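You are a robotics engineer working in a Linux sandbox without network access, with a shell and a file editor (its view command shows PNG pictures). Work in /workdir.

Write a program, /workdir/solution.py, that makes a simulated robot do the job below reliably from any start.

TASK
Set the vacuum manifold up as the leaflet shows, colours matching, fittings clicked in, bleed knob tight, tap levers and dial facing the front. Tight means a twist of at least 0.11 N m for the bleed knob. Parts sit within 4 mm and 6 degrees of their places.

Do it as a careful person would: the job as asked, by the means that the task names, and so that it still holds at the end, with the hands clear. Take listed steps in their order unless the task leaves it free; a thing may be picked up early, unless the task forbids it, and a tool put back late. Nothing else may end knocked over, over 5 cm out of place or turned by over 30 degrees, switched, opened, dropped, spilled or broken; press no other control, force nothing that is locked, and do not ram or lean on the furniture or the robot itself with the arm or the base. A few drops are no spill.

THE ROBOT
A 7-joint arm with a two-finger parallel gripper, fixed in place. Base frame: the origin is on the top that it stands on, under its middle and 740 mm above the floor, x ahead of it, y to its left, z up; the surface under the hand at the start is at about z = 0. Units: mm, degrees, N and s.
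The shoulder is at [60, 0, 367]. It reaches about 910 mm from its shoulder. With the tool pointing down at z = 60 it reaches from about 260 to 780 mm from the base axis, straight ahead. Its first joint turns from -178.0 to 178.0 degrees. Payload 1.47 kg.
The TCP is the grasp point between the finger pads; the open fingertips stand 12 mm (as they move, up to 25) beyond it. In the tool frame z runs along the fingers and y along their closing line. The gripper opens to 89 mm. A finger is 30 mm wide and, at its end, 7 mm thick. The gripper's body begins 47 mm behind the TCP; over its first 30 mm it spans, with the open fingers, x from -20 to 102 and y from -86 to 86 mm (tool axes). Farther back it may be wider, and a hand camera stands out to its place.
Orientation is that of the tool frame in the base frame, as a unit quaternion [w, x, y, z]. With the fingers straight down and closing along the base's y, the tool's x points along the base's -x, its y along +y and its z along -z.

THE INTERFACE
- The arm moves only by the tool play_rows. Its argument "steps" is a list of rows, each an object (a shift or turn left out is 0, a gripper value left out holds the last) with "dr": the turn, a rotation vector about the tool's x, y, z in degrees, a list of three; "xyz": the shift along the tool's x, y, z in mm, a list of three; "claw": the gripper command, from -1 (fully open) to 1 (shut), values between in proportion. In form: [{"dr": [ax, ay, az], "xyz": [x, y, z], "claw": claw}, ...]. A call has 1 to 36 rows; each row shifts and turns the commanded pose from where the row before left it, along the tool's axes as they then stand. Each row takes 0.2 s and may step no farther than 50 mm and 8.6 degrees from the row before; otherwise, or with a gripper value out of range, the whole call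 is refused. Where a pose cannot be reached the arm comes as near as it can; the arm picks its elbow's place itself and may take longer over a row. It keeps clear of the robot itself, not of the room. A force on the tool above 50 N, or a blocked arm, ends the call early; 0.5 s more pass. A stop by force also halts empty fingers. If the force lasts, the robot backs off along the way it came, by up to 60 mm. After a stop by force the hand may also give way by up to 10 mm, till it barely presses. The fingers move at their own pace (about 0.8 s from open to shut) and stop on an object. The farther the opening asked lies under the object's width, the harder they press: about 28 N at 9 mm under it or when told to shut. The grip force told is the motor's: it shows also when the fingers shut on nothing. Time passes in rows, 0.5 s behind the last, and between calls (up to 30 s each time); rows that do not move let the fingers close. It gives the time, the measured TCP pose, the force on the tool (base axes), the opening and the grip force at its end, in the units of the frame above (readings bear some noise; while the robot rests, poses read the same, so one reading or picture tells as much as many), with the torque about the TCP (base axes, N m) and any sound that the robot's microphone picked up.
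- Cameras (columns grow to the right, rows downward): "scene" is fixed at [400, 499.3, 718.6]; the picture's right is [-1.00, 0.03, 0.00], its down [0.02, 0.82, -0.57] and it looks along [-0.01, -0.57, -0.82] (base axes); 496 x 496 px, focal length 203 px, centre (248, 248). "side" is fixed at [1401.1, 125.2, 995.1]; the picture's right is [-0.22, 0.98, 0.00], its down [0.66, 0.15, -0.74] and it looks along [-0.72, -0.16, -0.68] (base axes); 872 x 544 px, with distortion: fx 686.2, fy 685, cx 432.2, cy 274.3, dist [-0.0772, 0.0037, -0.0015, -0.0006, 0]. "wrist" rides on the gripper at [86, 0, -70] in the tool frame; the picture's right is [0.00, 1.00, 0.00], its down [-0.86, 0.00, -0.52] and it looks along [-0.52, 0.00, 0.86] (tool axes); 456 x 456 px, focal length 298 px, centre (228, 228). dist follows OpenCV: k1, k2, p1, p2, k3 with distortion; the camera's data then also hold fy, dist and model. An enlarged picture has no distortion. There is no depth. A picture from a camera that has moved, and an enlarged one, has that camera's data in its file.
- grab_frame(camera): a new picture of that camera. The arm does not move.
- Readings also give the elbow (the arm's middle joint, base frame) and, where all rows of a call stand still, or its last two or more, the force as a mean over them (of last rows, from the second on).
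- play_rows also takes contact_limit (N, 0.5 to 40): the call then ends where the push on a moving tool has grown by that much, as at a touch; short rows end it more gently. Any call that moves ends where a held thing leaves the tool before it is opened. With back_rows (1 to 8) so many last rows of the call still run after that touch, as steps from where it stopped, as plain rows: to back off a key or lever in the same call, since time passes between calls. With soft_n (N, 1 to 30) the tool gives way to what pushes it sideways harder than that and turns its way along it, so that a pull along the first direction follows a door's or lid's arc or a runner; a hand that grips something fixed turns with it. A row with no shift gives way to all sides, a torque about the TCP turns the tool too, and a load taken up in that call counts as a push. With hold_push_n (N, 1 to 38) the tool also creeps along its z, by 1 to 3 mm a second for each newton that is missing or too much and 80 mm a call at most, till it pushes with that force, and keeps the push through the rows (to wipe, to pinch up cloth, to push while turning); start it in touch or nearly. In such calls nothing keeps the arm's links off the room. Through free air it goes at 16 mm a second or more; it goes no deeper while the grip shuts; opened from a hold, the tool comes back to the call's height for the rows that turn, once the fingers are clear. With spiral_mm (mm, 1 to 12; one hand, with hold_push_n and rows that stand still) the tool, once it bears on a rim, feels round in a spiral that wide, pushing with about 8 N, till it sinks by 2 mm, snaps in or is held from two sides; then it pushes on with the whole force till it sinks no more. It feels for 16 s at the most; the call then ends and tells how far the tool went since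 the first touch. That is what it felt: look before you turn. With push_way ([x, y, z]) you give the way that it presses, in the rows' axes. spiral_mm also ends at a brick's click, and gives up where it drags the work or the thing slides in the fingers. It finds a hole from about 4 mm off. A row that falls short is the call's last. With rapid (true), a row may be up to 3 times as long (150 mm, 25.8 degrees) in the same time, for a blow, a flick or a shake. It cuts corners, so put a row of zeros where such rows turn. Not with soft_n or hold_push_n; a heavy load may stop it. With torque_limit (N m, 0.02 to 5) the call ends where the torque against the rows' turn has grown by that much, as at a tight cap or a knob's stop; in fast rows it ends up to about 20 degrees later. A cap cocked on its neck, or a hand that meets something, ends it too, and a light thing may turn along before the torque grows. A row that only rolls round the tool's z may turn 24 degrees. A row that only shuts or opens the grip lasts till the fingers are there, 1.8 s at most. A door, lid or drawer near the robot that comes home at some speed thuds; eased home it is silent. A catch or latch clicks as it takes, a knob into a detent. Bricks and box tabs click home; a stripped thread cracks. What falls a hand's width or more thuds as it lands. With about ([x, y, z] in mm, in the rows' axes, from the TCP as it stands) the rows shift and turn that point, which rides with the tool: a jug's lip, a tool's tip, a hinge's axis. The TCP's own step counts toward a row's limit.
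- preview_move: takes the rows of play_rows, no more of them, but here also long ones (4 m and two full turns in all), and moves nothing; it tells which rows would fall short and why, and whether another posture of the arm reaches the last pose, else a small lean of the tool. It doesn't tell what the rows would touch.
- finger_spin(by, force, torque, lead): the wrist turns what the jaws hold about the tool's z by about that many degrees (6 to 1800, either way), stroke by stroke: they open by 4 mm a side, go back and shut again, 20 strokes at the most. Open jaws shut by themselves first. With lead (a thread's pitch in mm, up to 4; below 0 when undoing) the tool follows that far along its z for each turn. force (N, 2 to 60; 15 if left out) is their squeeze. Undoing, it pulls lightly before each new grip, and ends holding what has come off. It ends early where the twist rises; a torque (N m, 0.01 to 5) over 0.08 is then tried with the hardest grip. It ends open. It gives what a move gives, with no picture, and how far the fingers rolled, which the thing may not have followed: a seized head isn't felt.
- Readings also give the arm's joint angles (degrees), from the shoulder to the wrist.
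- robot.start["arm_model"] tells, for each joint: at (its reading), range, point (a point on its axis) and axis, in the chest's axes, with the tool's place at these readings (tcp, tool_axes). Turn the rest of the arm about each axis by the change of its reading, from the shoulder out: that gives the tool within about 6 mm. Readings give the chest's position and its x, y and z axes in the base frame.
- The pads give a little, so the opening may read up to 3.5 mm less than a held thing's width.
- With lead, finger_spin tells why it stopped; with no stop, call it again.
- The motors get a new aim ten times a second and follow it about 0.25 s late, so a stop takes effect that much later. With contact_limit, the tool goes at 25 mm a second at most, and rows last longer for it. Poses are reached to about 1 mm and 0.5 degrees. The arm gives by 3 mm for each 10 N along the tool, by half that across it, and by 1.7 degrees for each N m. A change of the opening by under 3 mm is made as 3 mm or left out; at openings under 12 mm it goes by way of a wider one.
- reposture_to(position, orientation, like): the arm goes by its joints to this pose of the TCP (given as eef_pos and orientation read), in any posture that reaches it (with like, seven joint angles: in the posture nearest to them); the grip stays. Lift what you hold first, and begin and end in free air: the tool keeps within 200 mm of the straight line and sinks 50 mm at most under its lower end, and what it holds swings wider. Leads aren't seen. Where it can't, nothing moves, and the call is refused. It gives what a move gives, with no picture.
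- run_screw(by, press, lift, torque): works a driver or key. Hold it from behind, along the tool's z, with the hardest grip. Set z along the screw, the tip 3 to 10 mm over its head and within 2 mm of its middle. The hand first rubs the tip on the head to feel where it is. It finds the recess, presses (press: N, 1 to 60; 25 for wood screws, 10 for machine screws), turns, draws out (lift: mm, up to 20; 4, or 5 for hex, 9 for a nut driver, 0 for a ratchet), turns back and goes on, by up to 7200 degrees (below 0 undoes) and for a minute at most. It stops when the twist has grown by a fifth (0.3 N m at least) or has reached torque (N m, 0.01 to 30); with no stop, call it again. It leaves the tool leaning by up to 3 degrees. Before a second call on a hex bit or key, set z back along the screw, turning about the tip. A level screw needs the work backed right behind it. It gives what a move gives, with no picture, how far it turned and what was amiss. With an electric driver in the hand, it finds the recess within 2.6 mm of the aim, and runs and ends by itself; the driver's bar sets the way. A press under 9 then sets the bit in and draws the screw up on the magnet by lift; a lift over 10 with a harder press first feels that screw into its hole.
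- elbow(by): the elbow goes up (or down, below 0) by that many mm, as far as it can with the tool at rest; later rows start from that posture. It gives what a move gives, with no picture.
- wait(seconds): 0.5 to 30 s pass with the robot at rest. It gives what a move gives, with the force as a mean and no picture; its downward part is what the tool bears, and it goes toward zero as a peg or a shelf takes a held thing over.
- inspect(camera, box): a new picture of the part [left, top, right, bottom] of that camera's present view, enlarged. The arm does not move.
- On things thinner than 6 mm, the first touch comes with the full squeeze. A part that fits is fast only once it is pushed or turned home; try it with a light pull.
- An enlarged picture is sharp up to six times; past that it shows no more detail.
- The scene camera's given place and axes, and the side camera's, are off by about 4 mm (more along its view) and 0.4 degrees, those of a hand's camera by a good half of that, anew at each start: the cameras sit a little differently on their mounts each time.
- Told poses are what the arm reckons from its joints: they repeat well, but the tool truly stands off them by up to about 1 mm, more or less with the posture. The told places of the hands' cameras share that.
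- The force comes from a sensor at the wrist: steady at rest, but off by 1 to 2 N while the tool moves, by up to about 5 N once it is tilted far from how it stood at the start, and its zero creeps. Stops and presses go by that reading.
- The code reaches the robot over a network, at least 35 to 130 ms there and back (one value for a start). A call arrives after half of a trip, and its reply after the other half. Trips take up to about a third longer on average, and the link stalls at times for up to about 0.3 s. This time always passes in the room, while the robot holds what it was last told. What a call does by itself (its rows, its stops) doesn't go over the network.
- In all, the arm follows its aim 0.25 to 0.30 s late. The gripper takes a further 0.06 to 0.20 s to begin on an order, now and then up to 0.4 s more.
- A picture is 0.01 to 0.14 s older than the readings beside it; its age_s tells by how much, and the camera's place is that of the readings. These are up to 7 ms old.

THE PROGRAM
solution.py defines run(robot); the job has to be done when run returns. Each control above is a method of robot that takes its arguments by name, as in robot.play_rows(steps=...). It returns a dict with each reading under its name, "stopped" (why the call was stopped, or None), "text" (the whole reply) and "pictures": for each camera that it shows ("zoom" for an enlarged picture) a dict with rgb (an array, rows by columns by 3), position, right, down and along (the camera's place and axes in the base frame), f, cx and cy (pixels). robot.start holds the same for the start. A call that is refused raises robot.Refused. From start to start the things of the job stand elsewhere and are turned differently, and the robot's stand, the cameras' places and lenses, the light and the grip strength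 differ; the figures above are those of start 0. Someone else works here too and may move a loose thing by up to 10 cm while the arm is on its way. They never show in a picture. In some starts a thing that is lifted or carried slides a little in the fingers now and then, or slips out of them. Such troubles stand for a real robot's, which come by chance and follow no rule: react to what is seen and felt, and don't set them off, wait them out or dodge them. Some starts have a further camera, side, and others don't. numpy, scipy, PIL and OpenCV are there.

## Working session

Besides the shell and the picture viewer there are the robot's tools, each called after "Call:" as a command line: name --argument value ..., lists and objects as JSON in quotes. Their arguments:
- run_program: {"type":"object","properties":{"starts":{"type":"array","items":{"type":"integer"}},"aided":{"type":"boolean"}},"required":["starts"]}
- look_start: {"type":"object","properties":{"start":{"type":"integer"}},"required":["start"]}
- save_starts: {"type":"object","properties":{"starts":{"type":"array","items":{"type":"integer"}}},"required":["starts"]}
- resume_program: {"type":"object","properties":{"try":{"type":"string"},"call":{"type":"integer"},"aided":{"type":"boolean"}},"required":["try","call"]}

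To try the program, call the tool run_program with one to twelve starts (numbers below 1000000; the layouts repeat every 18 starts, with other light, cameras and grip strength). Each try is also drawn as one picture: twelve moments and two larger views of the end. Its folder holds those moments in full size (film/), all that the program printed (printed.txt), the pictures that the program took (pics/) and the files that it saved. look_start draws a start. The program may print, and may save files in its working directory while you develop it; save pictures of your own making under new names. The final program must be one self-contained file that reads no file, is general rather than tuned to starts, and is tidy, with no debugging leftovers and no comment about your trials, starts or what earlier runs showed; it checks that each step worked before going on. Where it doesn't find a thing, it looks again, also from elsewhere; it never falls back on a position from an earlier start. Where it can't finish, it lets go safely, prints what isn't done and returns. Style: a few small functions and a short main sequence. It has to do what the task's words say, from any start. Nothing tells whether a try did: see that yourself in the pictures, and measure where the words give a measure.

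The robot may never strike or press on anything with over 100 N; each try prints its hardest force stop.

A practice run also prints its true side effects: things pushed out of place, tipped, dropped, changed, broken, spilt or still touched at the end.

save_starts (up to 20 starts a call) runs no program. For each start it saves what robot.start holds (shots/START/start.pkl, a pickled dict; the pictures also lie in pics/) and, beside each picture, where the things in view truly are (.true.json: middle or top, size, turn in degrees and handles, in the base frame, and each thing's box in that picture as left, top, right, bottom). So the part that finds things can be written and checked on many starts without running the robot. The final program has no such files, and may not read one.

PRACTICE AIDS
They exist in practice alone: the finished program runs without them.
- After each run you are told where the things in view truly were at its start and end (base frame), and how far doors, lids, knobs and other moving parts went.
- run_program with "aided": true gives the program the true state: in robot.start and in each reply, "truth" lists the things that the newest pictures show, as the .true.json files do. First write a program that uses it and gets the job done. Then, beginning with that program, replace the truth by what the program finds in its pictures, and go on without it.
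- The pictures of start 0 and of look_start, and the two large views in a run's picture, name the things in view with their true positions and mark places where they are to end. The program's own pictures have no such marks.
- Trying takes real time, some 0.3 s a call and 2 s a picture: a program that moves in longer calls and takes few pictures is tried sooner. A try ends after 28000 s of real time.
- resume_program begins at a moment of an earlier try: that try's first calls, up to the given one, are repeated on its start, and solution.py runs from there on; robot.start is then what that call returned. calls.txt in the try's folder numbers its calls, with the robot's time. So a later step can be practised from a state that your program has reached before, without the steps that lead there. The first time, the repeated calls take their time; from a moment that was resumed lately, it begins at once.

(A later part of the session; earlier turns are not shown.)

```bash
cd /workdir; cat src/d_arm.py src/e_room.py
```

```text
# ---------------------------------------------------------------- the arm

class Arm:
    """The robot's controls in terms of poses, its latest readings, and its kinematics."""

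    def __init__(self, robot):
        self.robot = robot
        model = robot.start["arm_model"]
        chest = frame(np.transpose(robot.start["chest axes"]), robot.start["chest position"])
        self.limits, self.rest = np.array(model["range"]), np.array(model["at"])
        self.points, self.axes = apply(chest, model["point"]), unit(model["axis"]) @ chest[:3, :3].T
        self.rest_tool = chest @ frame(np.transpose(model["tool_axes"]), model["tcp"])
        self.shoulder = self.points[1]
        self.heard, self.bias = set(), np.zeros(3)
        self.note(robot.start)

    def note(self, reply):
        self.pose = frame(Rotation.from_quat(np.roll(reply["orientation"], -1)).as_matrix(), reply["eef_pos"] + self.bias)
        self.joints, self.width = np.array(reply["joint angles"]), reply["grip_width"]
        self.force, self.moment = np.array(reply["contact_force"]), np.array(reply["moment"])
        self.stopped, self.text = reply["stopped"], reply["text"]
        self.heard.update(re.findall(r"\w+", " ".join(re.findall(r"heard: (.*)", self.text))))

    def align(self, tool):
        """Brings the readings into line with the tool's place as the camera's data give it."""
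        self.bias += (tool - self.pose)[:3, 3]
        self.pose = frame(self.pose[:3, :3], tool[:3, 3])

    def clicked(self):
        return bool(self.heard & {"snap", "click"})

    def call(self, control, **arguments):
        try:
            self.note(getattr(self.robot, control)(**arguments))
        except self.robot.Refused as refusal:
            raise Setback(f"{control} was refused: {refusal}") from None

    def reckon(self, joints):
        """The tool's pose, and a point on each joint's axis and its direction, at these joint angles."""
        turns = Rotation.from_rotvec(self.axes * (joints - self.rest)[:, None], degrees=True).as_matrix()
        motion, points, axes = np.eye(4), [], []
        for point, axis, turned in zip(self.points, self.axes, turns):
            points.append(apply(motion, point))
            axes.append(motion[:3, :3] @ axis)
            motion = motion @ frame(turned, point - turned @ point)
        return motion @ self.rest_tool, np.array(points), np.array(axes)

    def posture(self, pose, near=None):
        """Joint angles, elbow up, that reach the pose with some travel to spare; None if there are none."""
        out = apply(pose, (0, 0, -245)) - self.shoulder
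        if np.linalg.norm(out) > 730:
            return None
        if near is None:
            level = swing(pose[:3, 2], -Z) @ pose
            near = (heading(out), 20, 0, 90, 0, 70, wrap(heading(out) - heading(level[:3, 0])))
        joints = np.array(near, float)
        for _ in range(40):
            tool, points, axes = self.reckon(joints)
            miss = np.r_[pose[:3, 3] - tool[:3, 3], 4 * untwist(pose @ inv(tool))[3:]]
            slopes = np.c_[np.radians(np.cross(axes, tool[:3, 3] - points)), 4 * axes].T
            pull = -joints * (0, 0, 0.5, 0, 0.1, 0, 0)
            step = pull + slopes.T @ np.linalg.solve(slopes @ slopes.T + 1e-3 * np.eye(6), miss - slopes @ pull)
            joints += step / max(1, np.abs(step).max() / 20)
            if np.abs(step).max() < 0.3 and np.abs(miss).max() < 0.5:
                spare = (10, 10, 10, 2, 10, 10, 10)
                within = (joints > self.limits[:, 0] + spare) & (joints < self.limits[:, 1] - spare)
                return joints if within.all() and joints[3] > 20 else None
        return None

    def rows(self, goal, pace):
        change = untwist(inv(self.pose) @ goal)
        count = int(max(np.linalg.norm(change[:3]) / pace, np.linalg.norm(change[3:]) / 8)) + 1
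        return [{"xyz": (change[:3] @ twist(change * i / count)[:3, :3] / count).tolist(),
                 "dr": (change[3:] / count).tolist()} for i in range(count)]

    def play(self, rows, **options):
        """Plays any number of rows. Tells whether they ran without a stop."""
        for first in range(0, len(rows), 36):
            self.call("play_rows", steps=rows[first:first + 36], **options)
            if self.stopped:
                return False
        return True

    def slide(self, goal, pace=30, **options):
        """Goes straight to a pose, by so many mm a row. Tells whether it got there."""
        return self.play(self.rows(goal, pace), **options) and np.linalg.norm((self.pose - goal)[:3, 3]) < 12

    def move(self, goal, pace=30, **options):
        if not self.slide(goal, pace, **options):
            raise Setback(f"the hand was held up ({self.stopped or 'out of reach'})")

    def sweep(self, joints):
        """Goes evenly in all joints to a posture."""
        for between in np.linspace(self.joints, joints, int(np.abs(joints - self.joints).max() / 50) + 2)[1:]:
            pose = self.reckon(between)[0]
            self.call("reposture_to", position=pose[:3, 3].tolist(), like=between.tolist(),
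                      orientation=np.roll(Rotation.from_matrix(pose[:3, :3]).as_quat(), 1).tolist())
            if self.stopped:
                raise Setback(f"the arm was held up ({self.stopped})")

    def open_to(self, width):
        self.call("play_rows", steps=[{"claw": float(np.clip((44.6 - width) / 45, -1, 1))}])

    def press(self, force, depth=12, aside=(0, 0, 0)):
        """Presses down till a click, a force or a depth, and eases off again. Returns how far the tool sank.

        Under load the arm gives outward, so each step steers the tool back to its line, or so much beside that.
        """
        start, rest, sent, gone = self.pose, self.force, np.zeros(3), np.zeros(3)
        down = -Z - 0.5 * unit((start[:3, 3] - self.shoulder) * (1, 1, 0))
        for _ in range(24):
            load = self.force - rest
            if self.clicked() or load[2] > force or -gone[2] > depth:
                break
            step = 2.2 * down + np.clip(aside - gone + 0.6 * load, -2, 2) * (1, 1, 0)
            if not self.play([{"xyz": (step @ start[:3, :3]).tolist()}]):
                return -gone[2]
            sent, gone = sent + step, (self.pose - start)[:3, 3]
            note_press(self, rest, sent, gone)
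        self.play([{"xyz": ((gone - sent) @ start[:3, :3] / 4).tolist()}] * 4)
        note_press(self, rest, None, (self.pose - start)[:3, 3])
        return -gone[2]

# ---------------------------------------------------------------- keeping clear

CORNERS = np.array(list(itertools.product((0, 1), repeat=3)))


def hand_floor(pose, opening):
    """The height of the hand's lowest point."""
    corners = hand_boxes(opening)[:, np.arange(3), CORNERS].reshape(-1, 3)
    return pose[2, 3] + (corners[:, [0, 2]] @ pose[2, [0, 2]] - np.abs(corners[:, 1] * pose[2, 1])).min()


def hand_gap(pose, opening, points, most=6):
    """The least distance between the hand and the points, up to most; below 0 where they are inside it."""
    local = np.float32(pose[:3, :3].T) @ (points.T - np.float32(pose[:3, 3:]))
    local[1] = np.abs(local[1])
    for boxes in np.split(hand_boxes(opening), (2, 5, 7, 9)):
        low, high = np.float32(boxes[:, :, :1].min(0) - most), np.float32(boxes[:, :, 1:].max(0) + most)
        near = local[:, ((local > low) & (local < high)).all(0)]
        if near.size:
            beyond = np.maximum(boxes[:, :, :1] - near, near - boxes[:, :, 1:])
            most = min(most, (np.linalg.norm(np.maximum(beyond, 0), axis=1) + np.minimum(beyond.max(1), 0)).min())
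        if most < 0:
            break
    return most


def overlap(thing, other):
    """Whether one of two things has its middle within the other's bounds."""
    for a, b in ((thing, other), (other, thing)):
        middle = apply(inv(b.pose), a.middle())
        if ((middle > CLOUDS[b.kind].min(0) - 2) & (middle < CLOUDS[b.kind].max(0) + 2)).all():
            return True
    return False


class Clutter:
    """A map of whatever else stands on the bench: low where it is grey like the racks, else up to a vial's height."""

    LEVELS = {RACK_TOP: (4, 11, RACK_TOP), 35: (28, 35), 55: (45, 60)}

    def __init__(self, origin):
        self.cells = apply(origin, np.stack(np.meshgrid(np.arange(-440, 560, 2), np.arange(-380, 280, 2), 0), -1)[:, :, 0])
        self.taken = {level: np.zeros(self.cells.shape[:2], bool) for level in self.LEVELS}

    def update(self, views, known):
        masks = [cv2.dilate(silhouettes(known, view), disc(6 * view.f / view.eye[2])) for view in views]
        for level, taken in self.taken.items():
            seen, strange, free = np.zeros((3, *taken.shape), bool)
            for view, mask in zip(views, masks):
                pixels = view.project(self.cells + level * Z)
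                shown = view.shows(self.cells.reshape(-1, 3) + level * Z).reshape(taken.shape)
                lower = view.paints["bench"] + (level > RACK_TOP) * (view.paints["metal"] + view.paints["black"])
                clear = lookup(lower, pixels) > 0.5
                seen |= shown
                free |= shown & clear
                strange |= shown & (lookup(mask, pixels) == 0)
            taken[seen] = cv2.morphologyEx(np.uint8(strange & ~free), cv2.MORPH_OPEN, np.ones((3, 3)))[seen]

    def points(self):
        return [self.cells[taken] + z * Z for level, taken in self.taken.items() for z in self.LEVELS[level]]


class Room:
    """The obstacles around the hand, as points."""

    def __init__(self, arm, things, clutter=(), tried=()):
        self.arm, self.tried = arm, tried
        self.points = np.concatenate([thing.cloud() for thing in things] + list(clutter))
        self.barred = np.r_[self.points, CLOUDS["keep-out"]]
        self.tree = cKDTree(self.points)
        self.nearby, self.costs = {}, {}

    def around(self, pose):
        cell = tuple(np.round(apply(pose, (0, 0, -120)) / 40))
        if cell not in self.nearby:
            near = np.linalg.norm(self.barred - 40 * np.array(cell), axis=1) < 240
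            self.nearby[cell] = np.asfortranarray(self.barred[near], np.float32)
        return self.nearby[cell]

    def gap(self, pose, opening, most=6):
        return hand_gap(pose, opening, self.around(pose), most)

    def distance(self, points, most):
        return min(self.tree.query(points, distance_upper_bound=most)[0].min(), most)

    def arm_fits(self, joints):
        _, points, _ = self.arm.reckon(joints)
        links = np.r_[np.linspace(points[1], points[3], 5)[2:], np.linspace(points[3], points[4], 7), points[6:]]
        return self.distance(links, 80) >= 80 and links[:, 2].min() > 80

    def posture(self, pose, near=None):
        joints = self.arm.posture(pose, near)
        return joints if joints is not None and self.arm_fits(joints) else None

    def passes(self, joints, opening, load):
        """Whether the arm, with the load's points in its hand, is well clear of everything on the bench."""
        pose = self.arm.reckon(joints)[0]
        carried = apply(pose, load)
        return (min(hand_floor(pose, opening), carried[:, 2].min()) > 84 and self.gap(pose, opening, 12) >= 12
                and self.distance(carried, 12) >= 12 and self.arm_fits(joints))

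    def way_out(self, opening, load):
        """The nearest pose, level with the hand, from which its load can be lifted past the robot's plate."""
        plate = SHAPES["keep-out"][0].rings[0, :, :2]
        for distance, angle in itertools.product(range(0, 130, 10), range(0, 360, 30)):
            way = [shift(k * turn(Z, angle)[:3, 0]) @ self.arm.pose for k in range(0, distance + 1, 5)]
            footprint = apply(way[-1], load)[:, :2]
            if not ((footprint > plate.min(0)) & (footprint < plate.max(0))).all(1).any():
                poses = way[1:] + [raised(way[-1], height) for height in range(10, 100, 10)]
                if not distance or all(self.gap(pose, opening) > 0.5 and self.distance(apply(pose, load), 3) >= 3
                                       and self.posture(pose, self.arm.joints) is not None for pose in poses):
                    return way[-1]
        raise Setback("there is no way out from under the robot's plate")

    def route(self, goal, opening, load):
        """The lowest way up, across and down to a pose: the pose to rise to, and the posture to go down from."""
        last = self.arm.posture(goal)
        for height in (100, 130, 160, 200, 250, 300, 360, 420) if last is not None else ():
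            up, over = (raised(pose, max(0, height - pose[2, 3])) for pose in (self.arm.pose, goal))
            first, last_over = self.arm.posture(up, self.arm.joints), self.arm.posture(over, last)
            if last_over is not None and (first is not None or height <= self.arm.pose[2, 3]):
                first = self.arm.joints if first is None or height <= self.arm.pose[2, 3] else first
                way = np.linspace(first, last_over, int(np.abs(last_over - first).max() / 3) + 2)
                if all(self.passes(joints, opening, load) for joints in way):
                    return up, last_over
        raise Setback("there is no clear way to go")
```

```bash
cd /workdir; cat src/f_station.py src/g_plan.py
```

```text
# ---------------------------------------------------------------- the station as seen

FRAME = 456
SURE = 0.5


class Station:
    """The arm, its camera, what is known of the things, and the part that the hand holds."""

    def __init__(self, robot):
        self.arm = Arm(robot)
        self.lens, self.tint = CAMERA.copy(), None
        self.focal = robot.start["pictures"]["wrist"]["f"]
        self.manifold, self.leaflet = Thing("manifold"), Thing("leaflet")
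        self.parts = [Thing("carrier"), *(Thing("vial", c) for c in COLOURS), Thing("lid"), Thing("knob"),
                      Thing("nipple"), Thing("gauge"), *(Thing(k, c) for k in ("tap", "cartridge") for c in COLOURS)]
        self.things = [Thing("stand", pose=np.eye(4)), self.manifold, self.leaflet, *self.parts]
        self.held = self.grasp = self.taken_from = self.clutter = None
        self.tried = []

    def part(self, kind, colour=""):
        return next(part for part in self.parts if part.kind == kind and part.colour in ("", colour))

    def known(self, *without):
        return [thing for thing in self.things if thing.pose is not None and thing not in (*without, self.held)]

    def room(self, *without):
        return Room(self.arm, self.known(*without))

    def cluttered_room(self, *without):
        return Room(self.arm, self.known(*without), self.clutter.points(), self.tried)

    def check_hold(self):
        """Makes sure that the held part is still between the fingers, and notes where that is."""
        if abs(self.arm.width - self.grasp.width + 1) > 3.5:
            part, self.held = self.held, None
            part.pose = shift(self.arm.pose[:3, 3] * (1, 1, 0) - part.middle() * (1, 1, 0) - part.cloud()[:, 2].min() * Z) @ part.pose
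            raise Setback(f"the fingers are {self.arm.width} mm apart and do not hold the {part}")
        self.held.pose = self.arm.pose @ inv(self.grasp.tool)

    def load(self, sways=(0,)):
        """The held part's points in the tool frame, with these turns on the pads."""
        points = apply(inv(self.grasp.tool), CLOUDS[self.held.kind][::5]) if self.held else np.zeros((1, 3))
        return np.concatenate([apply(about((0, 0, 13), turn(Y, angle)), points) for angle in sways])

    def travel(self, goal):
        """Takes the hand to a pose, over everything and then straight down."""
        up, over = self.room().route(goal, self.arm.width, self.load((0, 12, -12)))
        if up[2, 3] > self.arm.pose[2, 3] + 1:
            self.arm.move(up)
        self.arm.sweep(over)
        if self.arm.pose[2, 3] > goal[2, 3] + 3:
            self.arm.move(goal)

    def photograph(self, *boxes):
        """One view from an enlarged picture of a box, or from those of the four quarters of the frame."""
        self.arm.call("wait", seconds=0.5)
        shots = [self.arm.robot.inspect(camera="wrist", box=[int(b) for b in box])["pictures"]["zoom"] for box in boxes]
        if self.tint is None:
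            self.tint = bench_tint(shots[0]["rgb"])
        tint = np.array((-0.12, -0.15)) if self.tint is None else self.tint
        tiles = [levelled(shot["rgb"], tint) for shot in shots]
        rgb = tiles[0] if len(tiles) == 1 else np.vstack([np.hstack(tiles[:2]), np.hstack(tiles[2:])])
        shot = shots[0]
        tool = frame(np.transpose([shot["right"], shot["down"], shot["along"]]), shot["position"]) @ inv(CAMERA)
        self.arm.align(tool)
        return View(rgb, shot["f"], (shot["cx"], shot["cy"]), tool, self.lens, self.arm.width, tint)

    def wide_view(self):
        half = FRAME // 2
        return self.photograph(*[(x, y, x + half, y + half) for y in (0, half) for x in (0, half)])

    def close_view(self, points, margin=10):
        """A view enlarged so that it just shows these points and so many mm around them."""
        local = apply(inv(self.arm.pose @ self.lens), np.reshape(points, (-1, 3)))
        pixels = np.clip(FRAME / 2 + self.focal * local[:, :2] / np.maximum(local[:, 2:], 20), 0, FRAME)
        size = int(np.clip(np.ptp(pixels, axis=0).max() + 2 * margin * self.focal / local[:, 2].mean(), 76, FRAME))
        corner = np.clip((pixels.min(0) + pixels.max(0) - size) / 2, 0, FRAME - size).astype(int)
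        return self.photograph((*corner, *(corner + size)))

    def aim_camera(self, point, distance, slant=0, toward=0, yaws=range(0, 360, 30)):
        """Points the camera at a point, from above or slanted toward a heading, by the shortest move."""
        room, options = self.room(), []
        for yaw in yaws:
            camera = (shift(point) @ turn(turn(Z, toward)[:3, 1], slant) @ turn(Z, yaw) @ turn(X, 180)
                      @ shift(0, 0, -distance) @ turn(X, -8))
            pose = camera @ inv(self.lens)
            joints = room.posture(pose)
            if joints is not None and room.passes(joints, self.arm.width, self.load()):
                options.append((np.abs(joints - self.arm.joints) @ (1, 1, 1, 1, 1, 1, 0.4) + abs(joints[4]), pose))
        for _, pose in sorted(options, key=lambda option: option[0]):
            with suppress(Setback):
                self.travel(pose)
                return True
        return False

    def find_manifold(self):
        self.arm.open_to(FULLY_OPEN)
        start = heading(self.arm.pose[:3, 3] - self.arm.shoulder)
        for offset, radius in itertools.product((0, 45, -45, 90, -90), (480, 600)):
            spot = self.arm.shoulder * (1, 1, 0) + radius * turn(Z, start + offset)[:3, 0]
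            if self.aim_camera(spot, 600, yaws=[start + offset - 90]):
                for score, found in sightings(self.manifold, [self.wide_view()], []):
                    if score > SURE:
                        self.manifold.pose = found.pose
                        self.leaflet.pose = found.pose @ shift(0, 135, 0)
                        return
        raise Setback("the manifold is nowhere to be seen")

    def calibrate(self):
        """Fits the camera's place on the hand to the fingers, and its aim to the manifold as seen from several sides."""
        view = self.wide_view()
        view.fingers[:] = 0
        fit(Thing("fingers", pose=view.tool), [view], (0.01,) * 6, reaches=(6, 4, 2, 1, 0.6, 0.6),
            lens=self.lens, lens_leeway=(2, 2, 4, 0.01, 0.01, 0.3))
        bar = apply(self.manifold.pose, (0, BAR_Y, BAR_TOP))
        front = heading(-self.manifold.pose[:3, 1])
        out = heading(bar - self.arm.shoulder) - 90
        views = []
        for yaw, distance, slant in ((0, 420, 0), (-130, 230, 10), (-60, 330, 15), (50, 230, 10), (130, 330, 15)):
            if self.aim_camera(bar, distance, slant, front, [out + yaw]):
                views.append(self.close_view(apply(self.manifold.pose, [(-130, -86, 0), (130, -86, 0)]), 25))
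        lens = self.lens.copy()
        found = fit(self.manifold, views, reaches=(8, 5, 3, 2, 1.5, 1, 1), lens=lens,
                    lens_leeway=(0.02, 0.02, 0.05, 0.1, 0.1, 0.03))
        if len(views) < 3 or likeness_in(found, views) < SURE:
            raise Setback("the manifold is not where it seemed to be")
        self.manifold.pose, self.lens = found.pose, lens

    def belongs(self, thing):
        """Whether a thing lies at this station; the bench goes on to others with parts of their own."""
        x, y, _ = apply(inv(self.manifold.pose), thing.middle())
        return (-460 if thing.kind in LARGE else -340) < x < 580 and -420 < y < 340

    def identify(self, parts, views):
        """Looks for these parts in the pictures, giving each patch to the likeliest; returns those found."""
        placed = []
        for group in ([p for p in parts if p.kind in (*LARGE, "cartridge")], parts):
            others = [thing for thing in self.known() if thing not in parts or thing in placed]
            rivals = [thing for thing in others if thing in self.parts and thing.kind not in LARGE]
            for score, found, part in ranked((*sighting, part) for part in group if part not in placed
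                                             for sighting in sightings(part, views, others, self.belongs)):
                if score > SURE and part not in placed and not any(overlap(found, other) for other in placed + rivals):
                    part.pose = found.pose
                    placed.append(part)
                    note_score(part, score)
        return placed

    def survey(self, distance=430, spots=((-250, -40), (-30, -170), (190, -170), (370, -40), (200, 60), (-20, 60))):
        """Looks the station over from above."""
        return [self.wide_view() for x, y in spots if self.aim_camera(apply(self.manifold.pose, (x, y, 0)), distance)]

    def look_over(self, point, radius, headings=(0, 180, 270, 90, 315, 225, 45, 135), slant=17):
        """Two slanted views of a spot, from sides where nothing stands in the way."""
        room, views, used = self.room(), [], []
        for toward in np.add(headings, heading(self.manifold.pose[:3, 0])):
            sight = point + np.outer(np.arange(80, 200, 5), turn(turn(Z, toward)[:3, 1], slant)[:3, 2])
            if (len(views) < 2 and all(abs(wrap(toward - other)) > 80 for other in used)
                    and room.distance(sight, 12) >= 12 and self.aim_camera(point, 160 + radius, slant, toward)):
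                views.append(self.close_view(point, radius))
                used.append(toward)
        if not views and self.aim_camera(point, 200 + radius):
            views.append(self.close_view(point, radius))
        return views

    def examine(self, part):
        """Finds just how a loose part lies, near where it is thought to be; returns the views of it, if it is there."""
        for _ in range(3 if part.pose is not None else 0):
            before = part.middle()
            views = self.look_over(before, 160 if part.kind in LARGE else 105)
            if not self.identify([part], views):
                break
            if np.linalg.norm(part.middle() - before) < 25:
                self.clutter.update(views, self.known())
                return views
        return []

    def search(self, part):
        """Looks for a part all over the station, starting where it was last; returns the views of it."""
        spots = list(apply(self.manifold.pose, [(x, y, 0) for x in range(-280, 500, 180) for y in (-200, 50)]))
        if part.pose is not None:
            last = part.middle()
            spots = [last] + sorted(spots, key=lambda spot: np.linalg.norm(spot - last))
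        for spot in spots:
            part.pose = None
            if self.aim_camera(spot, 420 if part.kind in LARGE else 340) and self.identify([part], [self.wide_view()]):
                if views := self.examine(part):
                    return views
        part.pose = None
        raise Setback(f"the {part} is nowhere to be seen")

    def take_stock(self):
        """Finds the manifold, the leaflet, the parts and whatever else is in the way."""
        self.find_manifold()
        self.calibrate()
        views = self.survey()
        self.leaflet.pose = fit(self.leaflet, views, (40, 30, 0.05, 0.02, 0.02, 5),
                                reaches=(70, 50, 30, 20, 10, 5, 2)).pose
        self.identify(self.parts, views)
        self.clutter = Clutter(self.manifold.pose)
        self.clutter.update(views, self.known())
        note_stock(self, views)
        return True

# ---------------------------------------------------------------- choosing grasps

# Where a part may be held: a cost, the spot between the pads, the width there, and the closing line (None: any).
HOLDS = {
    "carrier": [(0, (0, 0, 64), 16, None)],
    "lid": [*((abs(x) / 25, (x, 0, 28.5), 58, Y) for x in (0, 25, -25, 45, -45, 60, -60)),
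            *((6, (x, 0, 40), 13.5, X) for x in (36, -36))],
    "vial": [(0, (0, 0, 52), 18.6, None), (0.5, (0, 0, 36), 18.6, None), (2, (0, 0, 30), 61, Z)],
    "knob": [(0, (0, 0, 23), 27.6, None)],
    "nipple": [(0, (0, 0, 22), 16, None), (0, (0, 0, 39.5), 9, None), (0.5, (0, 0, 42), 9, None), (2, (0, 0, 23), 47, Z)],
    "gauge": [(0, (0, 0, 42), 40, X), *((1, (0, 0, 40), 40, turn(Y, angle)[:3, 0]) for angle in (30, -30)),
              (2, (0, 0, 30), 61, Z)],
    "tap": [(-1, (0, -4.7, 16), 22, Y), (0, (0, -4.7, 20), 22, Y), (2, (0, 0, 29), 12.6, None), (2, (0, -8, 17), 14.6, X),
            (2, (0, 0, 17.3), 35.5, Z), (2.5, (0, 0, 32), 12.6, None), (4, (0, -18.3, 16), 14.6, X)],
    "cartridge": [(0, (0, 0, 50), 17.4, None), (0, (0, 0, 38), 17.4, None), (2, (0, 0, 36.5), 74, Z)],
}
TILTS = (0, 8, 15, 30, 38, 45, 52, 60)
# How a part may be put down on the bench.
ASIDE = {"carrier": standing(0), "lid": standing(0), "vial": standing(0), "knob": [lying(3.1, lean=54)],
         "nipple": [lying(8)], "gauge": [lying(11, -90)], "cartridge": [lying(8.8)],
         "tap": [lying(6.3, spin) for spin in (0, 90, 180)]}
RISES = (0, 8, 18, 35, 60)
# How far each finger may stand off a part that it goes past, with a cost.
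TAKING, LEAVING = ((0, 7), (0.5, 4), (1.5, 2.5)), ((0, 5), (0.3, 3))
NO_WAY = (np.inf, None, None)


@dataclass
class Grasp:
    """The tool's pose on a part, the width held, the openings to take and to leave it with, and the pose before any slip."""
    tool: np.ndarray
    width: float
    wide: float = 0
    leave: float = 0
    first: np.ndarray = None


def slant(pose):
    return angle_between(pose[:3, 2], -Z)


def closing_lines(line, up):
    """The directions in which the fingers may close for a hold, on a thing that rests with this side up."""
    if line is None and abs(up[2]) > 0.98:
        lines = [turn(Z, angle)[:3, 0] for angle in range(0, 180, 15)]
    elif line is None:
        lines = [apply(turn(Z, lean), unit(np.cross(Z, up))) for lean in (0, 10, -10, 18, -18)]
    else:
        lines = [apply(turn(up, skew), line) for skew in ((0, 8, -8) if line is Z else (0,)) if abs(line @ up) < 0.3]
    return lines + [-y for y in lines]


def grasps(thing):
    """The ways to hold a thing as it rests now, with a cost for holding it by the pads' edge or with a slanted hand."""
    up = thing.pose[2, :3]
    for cost, spot, width, line in HOLDS[thing.kind]:
        for y, tilt in itertools.product(closing_lines(line, up), {*TILTS, *(-tilt for tilt in TILTS)}):
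            z = turn(y, tilt)[:3, :3] @ unit(y * (y @ up) - up)
            asides = (0, 6, 10, 12) if abs(tilt) > 20 else (0,) if up[2] > 0.98 else (0, 4, -4, 10, -10)
            for aside in np.copysign(1, tilt) * np.array(asides):
                tips = frame(np.c_[np.cross(y, z), y, z], spot) @ shift(aside, 0, -fingertip(width))
                deepest = (min(hand_floor(thing.pose @ tips, width + more) for more in (0, 6)) - 1.3) / -(z @ up)
                for depth in {min(11, deepest), min(6, deepest)}:
                    tool = tips @ shift(0, 0, depth)
                    if depth > 2.5 and hand_gap(tool, width, CLOUDS[thing.kind], 1) > -0.5:
                        yield (cost + (tilt / 45) ** 2 + 3 * abs(y @ up) + (11 - depth) / 6 + abs(aside) / 20,
                               Grasp(tool, width))


def clearance(room, thing, grasp, spares):
    """The cost of going down onto a thing or up from it, and the opening that goes past everything best."""
    pose, options = thing.pose @ grasp.tool, [NO_WAY[:2]]
    shut = room.gap(pose, grasp.width) * (hand_floor(pose, grasp.width) > 0.8)
    for cost, spare in spares:
        opening = min(grasp.width + 2 * spare, FULLY_OPEN)
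        gap = shut * (hand_floor(pose, opening) > 0.8)
        for rise in RISES:
            if gap > 0.5:
                gap = min(gap, room.gap(raised(pose, rise), opening))
                gap *= hand_gap(inv(thing.pose) @ raised(pose, rise), opening, CLOUDS[thing.kind], 1) > 0.5
        if gap > 0.5:
            options.append((cost + 3 / gap - 0.5, opening))
        if gap == shut:
            break
    return min(options)


def access(room, thing, grasp, spares):
    """The cost of having the hand on a thing, for want of room or of reach, and the opening to come or go with."""
    pose = thing.pose @ grasp.tool
    key = spares, grasp.width, np.int32(np.round(pose * (20, 20, 20, 1))).tobytes()
    if key not in room.costs:
        cost, opening = clearance(room, thing, grasp, spares)
        joints = room.posture(pose) if opening else None
        if joints is None or room.posture(raised(pose, 90), joints) is None:
            room.costs[key] = NO_WAY[:2]
        else:
            failures = sum(np.abs(untwist(inv(pose) @ failed)).max() < 20 for failed in room.tried)
            room.costs[key] = cost + 2 * failures + (joints[4] / 120) ** 2 + (joints[6] / 400) ** 2, opening
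    return room.costs[key]


def slant_costs(places, grasp):
    """The places' own costs, plus one for the slant at which the hand would stand there."""
    tools = np.array([pose for _, pose in places]) @ grasp.tool
    slants = np.degrees(np.arccos(np.clip(-tools[:, 2, 2], -1, 1)))
    possible = (slants < 64) & (np.abs(tools[:, 2, 1]) < 0.35)
    return np.where(possible, [cost for cost, _ in places] + (slants / 45) ** 2, np.inf)


def best_place(room, thing, grasp, places, most=12):
    """The cheapest of the places (cost, pose) to leave a held thing at: its cost, the opening there, and its pose."""
    costs, best = slant_costs(places, grasp), NO_WAY
    for k in np.argsort(costs):
        if costs[k] + 0.25 < min(most, best[0]):
            cost, opening = access(room, thing.at(places[k][1]), grasp, LEAVING)
            if costs[k] + cost < min(most, best[0]):
                best = costs[k] + cost, opening, places[k][1]
    return best


def plan_transfer(room, thing, places, most=12):
    """The cheapest way to take a thing to one of the places: its cost, the grasp and the place."""
    best = NO_WAY
    for least, cost, grasp in sorted(((cost + slant_costs(places, grasp).min(), cost, grasp)
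                                      for cost, grasp in grasps(thing)), key=lambda option: option[0]):
        if least + 0.25 < min(most, best[0]):
            taking, wide = access(room, thing, grasp, TAKING)
            leaving, leave, place = best_place(room, thing, grasp, places, min(most, best[0]) - cost - taking)
            if leave:
                best = cost + taking + leaving, Grasp(grasp.tool, grasp.width, wide, leave), place
    return best


def free_spots(room, manifold, size):
    """Places on the bench, apart from each other, with the most room around them and in the easiest reach."""
    spots = apply(manifold.pose, [(x, y, 0) for x in range(-300, 440, 15) for y in range(-280, 110, 15)])
    space = cKDTree(room.points[room.points[:, 2] < 120, :2]).query(spots[:, :2])[0] - size
    merit = np.minimum(space, 70) - np.abs(np.linalg.norm(spots[:, :2] - room.arm.shoulder[:2], axis=1) - 470) / 5
    merit[space < 0] = -np.inf
    while np.isfinite(merit.max()):
        spot = spots[merit.argmax()]
        merit[np.linalg.norm(spots - spot, axis=1) < 70] = -np.inf
        yield spot


def squared(thing):
    """The thing as the fingers will set it when they shut: a tap on its side rolls till its lever is upright or level."""
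    up = thing.pose[2, :3]
    if thing.kind != "tap" or abs(up[2]) > 0.9:
        return thing
    return thing.at(thing.pose @ turn(Z, (heading(up) + 45) % 90 - 45))


def stops(room, manifold, thing, places):
    """The poses on the bench from which a thing could be taken to one of the places, each with the cost of that."""
    spots = list(itertools.islice(free_spots(room, manifold, 30), 4))
    for rest in ASIDE[thing.kind]:
        onward = sorted(((cost + best_place(room, thing, grasp, places)[0], grasp)
                         for cost, grasp in grasps(thing.at(rest)) if cost < 4 - 3.8 * rest[2, 2]),
                        key=lambda option: option[0])
        for spot, yaw in itertools.product(spots, range(0, 360, 30)):
            moved, least = thing.at(turn(Z, yaw) @ rest), 12
            moved.pose = shift((spot - moved.middle()) * (1, 1, 0)) @ moved.pose
            for cost, grasp in onward if room.distance(moved.cloud(), 12) >= 12 else ():
                if cost + 0.5 < least:
                    least = min(least, cost + access(room, moved, grasp, TAKING)[0])
            if least < 12:
                yield least, moved.pose


def plan_detour(room, manifold, thing, places, most):
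    """The cheapest way to put a thing down somewhere from where it can then be taken to one of the places."""
    options = list(stops(room, manifold, thing, places))
    return plan_transfer(room, thing, options, most) if options else NO_WAY
```

```bash
cd /workdir; cat src/h_seats.py src/i_steps.py
```

```text
# ---------------------------------------------------------------- where the parts belong

# For each kind: what takes it, the height of its foot there when it is home, and how far the foot is then sunk in.
SEATS = {
    "carrier": ("manifold", TANK_FLOOR, TANK_RIM - TANK_FLOOR),
    "vial": ("carrier", 4, 28),
    "lid": ("manifold", TANK_RIM - 21, 21),
    "knob": ("manifold", BAR_TOP - 7, 7),
    "nipple": ("manifold", BAR_TOP - 12, 12),
    "gauge": ("manifold", BAR_TOP - 11, 11),
    "tap": ("lid", 43 - 8, 8),
    "cartridge": ("tap", 35 - 8, 8),
}
DROP_IN = ("carrier", "vial", "lid")
# The parts that have to face the front: how far down the fingertips go to turn them, and the width there.
FLATS = {"gauge": ((0, 0, 50), 22), "tap": ((0, -4.7, 12), 22)}


def host(station, part):
    kind = SEATS[part.kind][0]
    return station.manifold if kind == "manifold" else station.part(kind, part.colour)


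def seat(station, part):
    """The part's pose when it is home."""
    base = host(station, part)
    x, y = (BAR_X[part.kind], BAR_Y) if part.kind in BAR_X else (0, 0)
    if part.kind in ("vial", "tap"):
        x = PORT_X[part.colour]
    pose = base.pose if base is station.manifold or base.done else seat(station, base)
    return pose @ shift(x, y, SEATS[part.kind][1])


def places(station, part):
    """The poses in which to put the part in, with a cost where it would have to be turned afterwards."""
    angles = {"lid": [0], "carrier": [0, 180]}.get(part.kind, range(0, 360, 15))
    return [(5 * (angle != 0 and part.kind in FLATS), seat(station, part) @ turn(Z, angle)) for angle in angles]


def offset(station, part):
    """How far the part is from its seat: along x, y and z, and about them."""
    return untwist(inv(seat(station, part)) @ part.pose)


def azimuth(station, part):
    return heading((inv(seat(station, part)) @ part.pose)[:3, 0])


def in_hole(station, part):
    return part.pose is not None and (np.abs(offset(station, part)[:3]) < (5, 5, 9)).all()


def move_with_fittings(station, thing, pose):
    for part in station.parts:
        if host(station, part) is thing and in_hole(station, part):
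            move_with_fittings(station, part, pose @ inv(thing.pose) @ part.pose)
    thing.pose = pose


def follow_manifold(station):
    """Looks for the manifold around its last place."""
    manifold = station.manifold
    if station.aim_camera(apply(manifold.pose, (0, BAR_Y, 0)), 520):
        for score, found in sightings(manifold, [station.wide_view()], [])[:1]:
            if score > SURE:
                move_with_fittings(station, manifold, found.pose)


def sight_hole(station, part):
    """Measures where the part's hole is now: the lid and the carrier have play, and the manifold stands loose."""
    base = station.part("lid") if part.kind == "cartridge" else host(station, part)
    hole = apply(seat(station, part), (0, 0, SEATS[part.kind][2]))
    if part.kind in LARGE:
        hole = apply(base.pose, (0, BAR_Y, BAR_TOP))
    station.arm.open_to(FULLY_OPEN)
    views = station.look_over(hole, 85, (0, 180, 270, 90), 10)
    found = fit(base, views, (3, 3, 0.05, 0.02, 0.02, 1), reaches=(8, 5, 3, 1.5, 0.8)) if views else base
    note_host(station, base, found, views)
    if likeness_in(found, views) < 0.35:
        follow_manifold(station)
        raise Setback(f"the {base} is not where it was")
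    move_with_fittings(station, base, found.pose)


def look_at_seat(station, part):
    """Looks for the part in its hole, and notes just how it stands; returns the views of it, if it is there."""
    home = part.at(seat(station, part))
    station.arm.open_to(FULLY_OPEN)
    sides = ((0, 180, 270, 90), 10) if part.kind in DROP_IN else ((225, 315, 270, 180, 0), 40)
    views = station.look_over(home.middle(), 140 if part.kind in LARGE else 60, *sides)
    for view in views:
        view.colour_blind = part.kind not in DROP_IN
    angles = range(0, 360, 15 if part.kind in FLATS else 360)
    if part.kind == "gauge" and in_hole(station, part):
        angles = azimuth(station, part) + np.arange(-45, 46, 15)
    options = [home.at(raised(home.pose, 4 * (not part.done and part.kind not in DROP_IN)) @ turn(Z, angle))
               for angle in angles]
    lean = 0.3 if part.kind in LARGE else 3
    leeway = (4, 4, 3, lean, lean, 2 if part.kind in LARGE else 8 if part.kind in FLATS else 0.1)
    fitted = [fit(option, views, leeway) for _, option in ranked((likeness_in(o, views), o) for o in options)[:3] if views]
    for score, found in ranked((likeness_in(option, views), option) for option in fitted)[:1]:
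        note_seen(station, part, found, views)
        if score > 0.42:
            part.pose = found.pose
            return views
    return []

# ---------------------------------------------------------------- taking and leaving

def hover(station, part, grasp):
    station.arm.open_to(grasp.wide)
    pose = part.pose @ grasp.tool
    station.travel(raised(pose, max(50, 95 - hand_floor(pose, grasp.wide))))


def grip(station, part, grasp):
    """Goes down onto a part from just above it and shuts the fingers on it."""
    arm, pose = station.arm, part.pose @ grasp.tool
    station.tried.append(pose)
    arm.move(raised(pose, 12), 10, contact_limit=8)
    arm.move(pose, 3, contact_limit=8)
    arm.open_to(0)
    if abs(arm.width - grasp.width + 1) > 3.5:
        arm.open_to(grasp.wide)
        raise Setback(f"the fingers did not shut on the {part} as they should")
    grasp.tool = grasp.first = grasp.tool @ twist(untwist(inv(pose) @ arm.pose) * (1, 0, 1, 0, 1, 0))
    station.held, station.grasp, station.taken_from = part, grasp, part.pose


def pick(station, part, grasp, views):
    """Takes a loose part and lifts it till it is free to go."""
    arm = station.arm
    hover(station, part, grasp)
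    view = station.close_view(part.cloud())
    found = resting_fit(part, views + [view], (3, 1.5, 0.8))
    note_hover(station, found, view)
    if likeness_in(found, [view]) < 0.4 and view.shows(found.cloud()).mean() > 0.5:
        raise Setback(f"the {part} has moved")
    part.pose = found.pose
    grip(station, part, grasp)
    arm.move(raised(arm.pose, 15), 5)
    way = (station.cluttered_room().way_out(arm.width, station.load()) - arm.pose)[:3, 3]
    if way.any():
        arm.move(shift(way) @ arm.pose, 5, contact_limit=8)
        station.taken_from = shift(way) @ station.taken_from


def has_slid(station):
    """Sees how the part sits in the fingers now, and tells whether that has changed much."""
    station.check_hold()
    grasp, view = station.grasp, station.close_view(station.held.cloud())
    before = station.held.at(view.tool @ inv(grasp.tool))
    found = fit_in_hand(before, view)
    note_grasp(station, view, before, found)
    grasp.tool = inv(found.pose) @ view.tool
    return np.abs(untwist(inv(before.pose) @ found.pose)).max() > 2


def bring_over(station, place, height):
    """Brings the held part well above a place, and tells whether it is still held as it was."""
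    station.travel(raised(place @ station.grasp.tool, max(height + 30, 110 - place[2, 3])))
    return not has_slid(station)


def release(station):
    arm = station.arm
    arm.open_to(station.grasp.leave)
    station.held = None
    arm.move(raised(arm.pose, 20), 5)
    arm.move(raised(arm.pose, 40))


def put_down(station, place):
    """Puts the held part down on the bench."""
    arm, grasp, pose = station.arm, station.grasp, station.arm.pose
    if np.linalg.norm((pose - place @ grasp.tool)[:2, 3]) > 3 or pose[2, 3] > (place @ grasp.tool)[2, 3] + 20:
        bring_over(station, place, 20)
        pose, room = place @ grasp.tool, station.cluttered_room()
        if hand_floor(pose, grasp.width) < 0.8 or room.gap(pose, grasp.leave) < 0.5 or room.posture(pose) is None:
            pose = place @ grasp.first
        station.travel(raised(pose, 110))
        arm.move(raised(pose, 30), 15)
    arm.slide(raised(arm.pose, (place @ grasp.first - arm.pose)[2, 3] - 8), 3, contact_limit=4)
    station.check_hold()
    release(station)


def back_off(station):
    """After a setback: puts a part that is still held back where it came from, and lifts the hand clear."""
    arm = station.arm
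    with suppress(Setback):
        if station.held:
            station.check_hold()
            station.grasp.leave = station.grasp.wide
            if arm.pose[2, 3] > (station.taken_from @ station.grasp.first)[2, 3] + 20:
                arm.slide(raised(arm.pose, 25), 4, contact_limit=10)
            put_down(station, station.taken_from)
    with suppress(Setback):
        if station.held:
            arm.slide(raised(arm.pose, -hand_floor(arm.pose, arm.width)), 4, contact_limit=4)
            station.held.pose = arm.pose @ inv(station.grasp.tool)
            release(station)
    with suppress(Setback):
        arm.move(raised(arm.pose, np.clip(110 - hand_floor(arm.pose, arm.width), 40, 110)), 10)
        arm.open_to(FULLY_OPEN)


# ---------------------------------------------------------------- putting in

def carry(station, place):
    """Brings the held part over its hole. If it slides in the fingers, the hand may have to stand another way there."""
    part, grasp = station.held, station.grasp
    for _ in range(4):
        if bring_over(station, place, SEATS[part.kind][2]):
            return place
        _, leave, place = best_place(station.cluttered_room(), part, grasp, places(station, part))
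        if place is None:
            break
        grasp.leave = leave
    raise Setback(f"the {part} has slid too far in the fingers")


def lower(station, place):
    """Lowers the held part till it touches something, and returns its height above the place."""
    arm = station.arm
    station.check_hold()
    height = station.held.pose[2, 3] - place[2, 3]
    if arm.slide(raised(arm.pose, -height - 7), 2 + max(height, 0) // 12, contact_limit=4):
        raise Setback(f"there is nothing under the {station.held}")
    station.check_hold()
    note(station, place, "down")
    return station.held.pose[2, 3] - place[2, 3]


def probe(station, place, aside):
    """Lowers the held part so much beside the place, and returns its height; one that holds on in its hole counts as 0."""
    arm, goal = station.arm, raised(place @ station.grasp.tool, SEATS[station.held.kind][2] + 5)
    if arm.pose[2, 3] < goal[2, 3] and not arm.slide(raised(arm.pose, (goal - arm.pose)[2, 3]), 3, contact_limit=7):
        lower(station, place)
        return 0
    arm.move(shift(aside) @ goal, 5, contact_limit=7)
    return lower(station, place)


def insert(station, place):
    """Puts the held part into its hole, trying round about if it lands on the rim."""
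    arm, part = station.arm, station.held
    place = carry(station, place)
    note_state(station, f"{part} over")
    enough = min(0.55 * SEATS[part.kind][2], 8)
    if part.kind == "knob":
        enough = probe(station, place, -11 * station.manifold.pose[:3, 0]) - 0.8
    arm.heard.clear()
    for number in range(13):
        left = probe(station, place, 0.95 * number ** 0.5 * turn(Z, 137.5 * number)[:3, 0])
        if part.kind == "cartridge":
            if arm.press(19, 3.3) > 2.2:
                break
        elif left > 2.5:
            left -= arm.press(5)
        if left < enough or arm.clicked():
            break
        if number % 4 == 1 and arm.slide(raised(arm.pose, SEATS[part.kind][2] + 10 - left), 3, contact_limit=7):
            place = carry(station, place)
    else:
        raise Setback(f"the {part} does not go in")
    release(station)
    facing = np.abs(untwist(inv(seat(station, part)) @ place)).max() < 1
    part.pose = place if part.kind in FLATS else seat(station, part)
    part.square = part.kind not in FLATS or (facing and station.grasp.width == FLATS[part.kind][1])
    part.done = part.kind in DROP_IN or arm.clicked()


def plan(station, part, aside):
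    """The grasp with which to move a part, where to, and whether that is its hole rather than a stop on the way."""
    room, goals = station.cluttered_room(part), places(station, part)
    cost, grasp, place = NO_WAY if aside else plan_transfer(room, part, goals)
    if cost > 5.5 + 5 * (part.kind in FLATS) and part.detours < 3:
        _, way_round, stop = plan_detour(room, station.manifold, part, goals, min(cost + 2, 22))
        if way_round:
            return way_round, stop, False
    return grasp, place, True


def make_room(station, part):
    """Moves the loose part that lies nearest to this one out of the way."""
    tree = cKDTree(part.cloud())
    near = [(-tree.query(other.cloud())[0].min() - 25 * other.detours, other) for other in station.known(part)
            if other in station.parts and not in_hole(station, other)]
    if not near or ranked(near)[0][0] < -70:
        raise Setback(f"the fingers cannot get at the {part}")
    other = ranked(near)[0][1]
    other.detours += 1
    bring(station, other, aside=True)


def bring(station, part, aside=False):
    """Takes a loose part to its hole, or else to where it can be gripped better."""
    if not aside:
        sight_hole(station, part)
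    views = station.examine(part) or look_at_seat(station, part) or station.search(part)
    part.done, part.square = False, part.kind not in FLATS
    if in_hole(station, part):
        return
    part.pose = squared(part).pose
    grasp, place, direct = plan(station, part, aside)
    if grasp is None:
        return None if aside else make_room(station, part)
    note_plan(station, part, grasp, place, direct)
    pick(station, part, grasp, views)
    if direct:
        insert(station, place)
    else:
        put_down(station, place)
        part.detours += 1
    station.tried.pop()


# ---------------------------------------------------------------- making fast

def from_above(station, part, tip, opening, yaws, turns=(0,)):
    """The tool's best pose on a part in its hole, pointing down with its tip at a spot, with room for some turns."""
    room, options = station.room(part), []
    for yaw in yaws:
        tool = shift(tip) @ turn(Z, yaw) @ turn(Y, 180) @ shift(0, 0, -fingertip(opening))
        poses = [part.pose @ turn(Z, angle) @ tool for angle in turns]
        first = room.posture(poses[0])
        if first is not None and room.posture(poses[-1], first) is not None:
            gap = min(room.gap(pose, opening, 10) for pose in poses)
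            if gap > 0.5:
                options.append((gap - abs(first[6] - station.arm.joints[6]) / 200, tool))
    if not options:
        raise Setback(f"the fingers cannot get at the {part}")
    return ranked(options)[0][1]


def turn_to_front(station, part):
    """Grips a fitting that stands in its hole by its flat faces, and turns it."""
    arm, (tip, width), askew = station.arm, FLATS[part.kind], azimuth(station, part)
    back = np.clip(-askew, -100, 100)
    part.pose = seat(station, part) @ shift(0, 0, 1.5 * (not part.done)) @ turn(Z, askew)
    goal = part.pose @ turn(Z, back)
    tool = from_above(station, part, tip, width + 10, (0, 180), np.linspace(0, back, 13))
    grasp = Grasp(tool, width, width + 20, width + 10)
    hover(station, part, grasp)
    grip(station, part, grasp)
    station.held = None
    turned = all(arm.slide(goal @ tool, contact_limit=15, torque_limit=0.5) for _ in range(2))
    note(station, goal, "turned")
    release(station)
    part.pose, part.square = goal, turned and back == -askew
    station.tried.pop()


def push_home(station, part):
    """Presses a part into its hole with the shut fingertips, no harder than it takes to click, and sets it upright."""
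    arm, points = station.arm, CLOUDS[part.kind]
    top = points[np.linalg.norm(points[:, :2], axis=1) < 10, 2].max()
    lean = part.pose[:3, 2] * (top, top, 0) * (part.kind == "cartridge")
    part.pose = seat(station, part) @ turn(Z, azimuth(station, part))
    pose = shift(lean) @ part.pose @ from_above(station, part, (0, 0, top), 0, range(0, 360, 30))
    arm.open_to(0)
    station.travel(raised(pose, 60))
    arm.move(raised(pose, 14), 10, contact_limit=6)
    arm.heard.clear()
    if arm.slide(raised(pose, -6), 2, contact_limit=4) or arm.pose[2, 3] > pose[2, 3] + 9:
        part.pose = None
        raise Setback(f"the {part} does not stand in its hole")
    height = (arm.pose - pose)[2, 3]
    height -= arm.press(8 if part.kind in DROP_IN else 39, aside=-lean)
    part.done = arm.clicked() or height < 2
    note_pushed(station, height, lean)
    arm.move(raised(arm.pose, 50), 10)


def tighten(station, knob):
    """Screws the knob in by short strokes, for which the hand has room beside the tank."""
    arm = station.arm
    knob.pose = seat(station, knob)
    pose = knob.pose @ from_above(station, knob, (0, 0, 18), 42, (90, 270), (-20, 20))
    arm.open_to(42)
    station.travel(raised(pose, 70))
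    arm.move(raised(pose, 4), 6, contact_limit=8)
    for stroke in range(70):
        arm.move(raised(pose, max(4 - stroke / 9, 0)) @ turn(Z, -20), contact_limit=10)
        arm.call("finger_spin", by=40, force=15, torque=0.15, lead=1)
        if "torque asked for" in arm.text:
            knob.done = True
            note(station, None, f"tight after {stroke}")
            break
    arm.move(pose, contact_limit=10)
    arm.move(raised(pose, 70), 10)
    if not knob.done:
        knob.pose = None
        raise Setback("the knob does not get tight")


# ---------------------------------------------------------------- the job

def advance(station, part):
    """Does the next thing that the part needs. Tells whether it is finished."""
    if not in_hole(station, part):
        bring(station, part)
    elif part.kind == "vial":
        return True
    elif not look_at_seat(station, part):
        part.pose = None
        raise Setback(f"the {part} is not seen in its hole")
    elif part.kind in FLATS and (not part.square or abs(azimuth(station, part)) > 7):
        turn_to_front(station, part)
    elif not part.done or offset(station, part)[2] > 3.5:
        (tighten if part.kind == "knob" else push_home)(station, part)
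    else:
        part.pose = seat(station, part) @ twist(offset(station, part) * (1, 1, 0, 0, 0, 1) * (part.kind in LARGE))
        return True
    return False


def persist(station, step, *arguments, tries=14):
    """Repeats a step till it tells that it is finished, backing off after each setback."""
    for _ in range(tries):
        try:
            if step(station, *arguments):
                return True
        except Setback as setback:
            print(f"Trying again: {setback}.")
            back_off(station)
    return False


def run(robot):
    station = Station(robot)
    to_do = list(station.parts)
    if persist(station, Station.take_stock, tries=3):
        while to_do and persist(station, advance, to_do[0]):
            to_do.pop(0)
    back_off(station)
    print("Not done: " + ", ".join(map(str, to_do)) if to_do else "The manifold is set up.")
```

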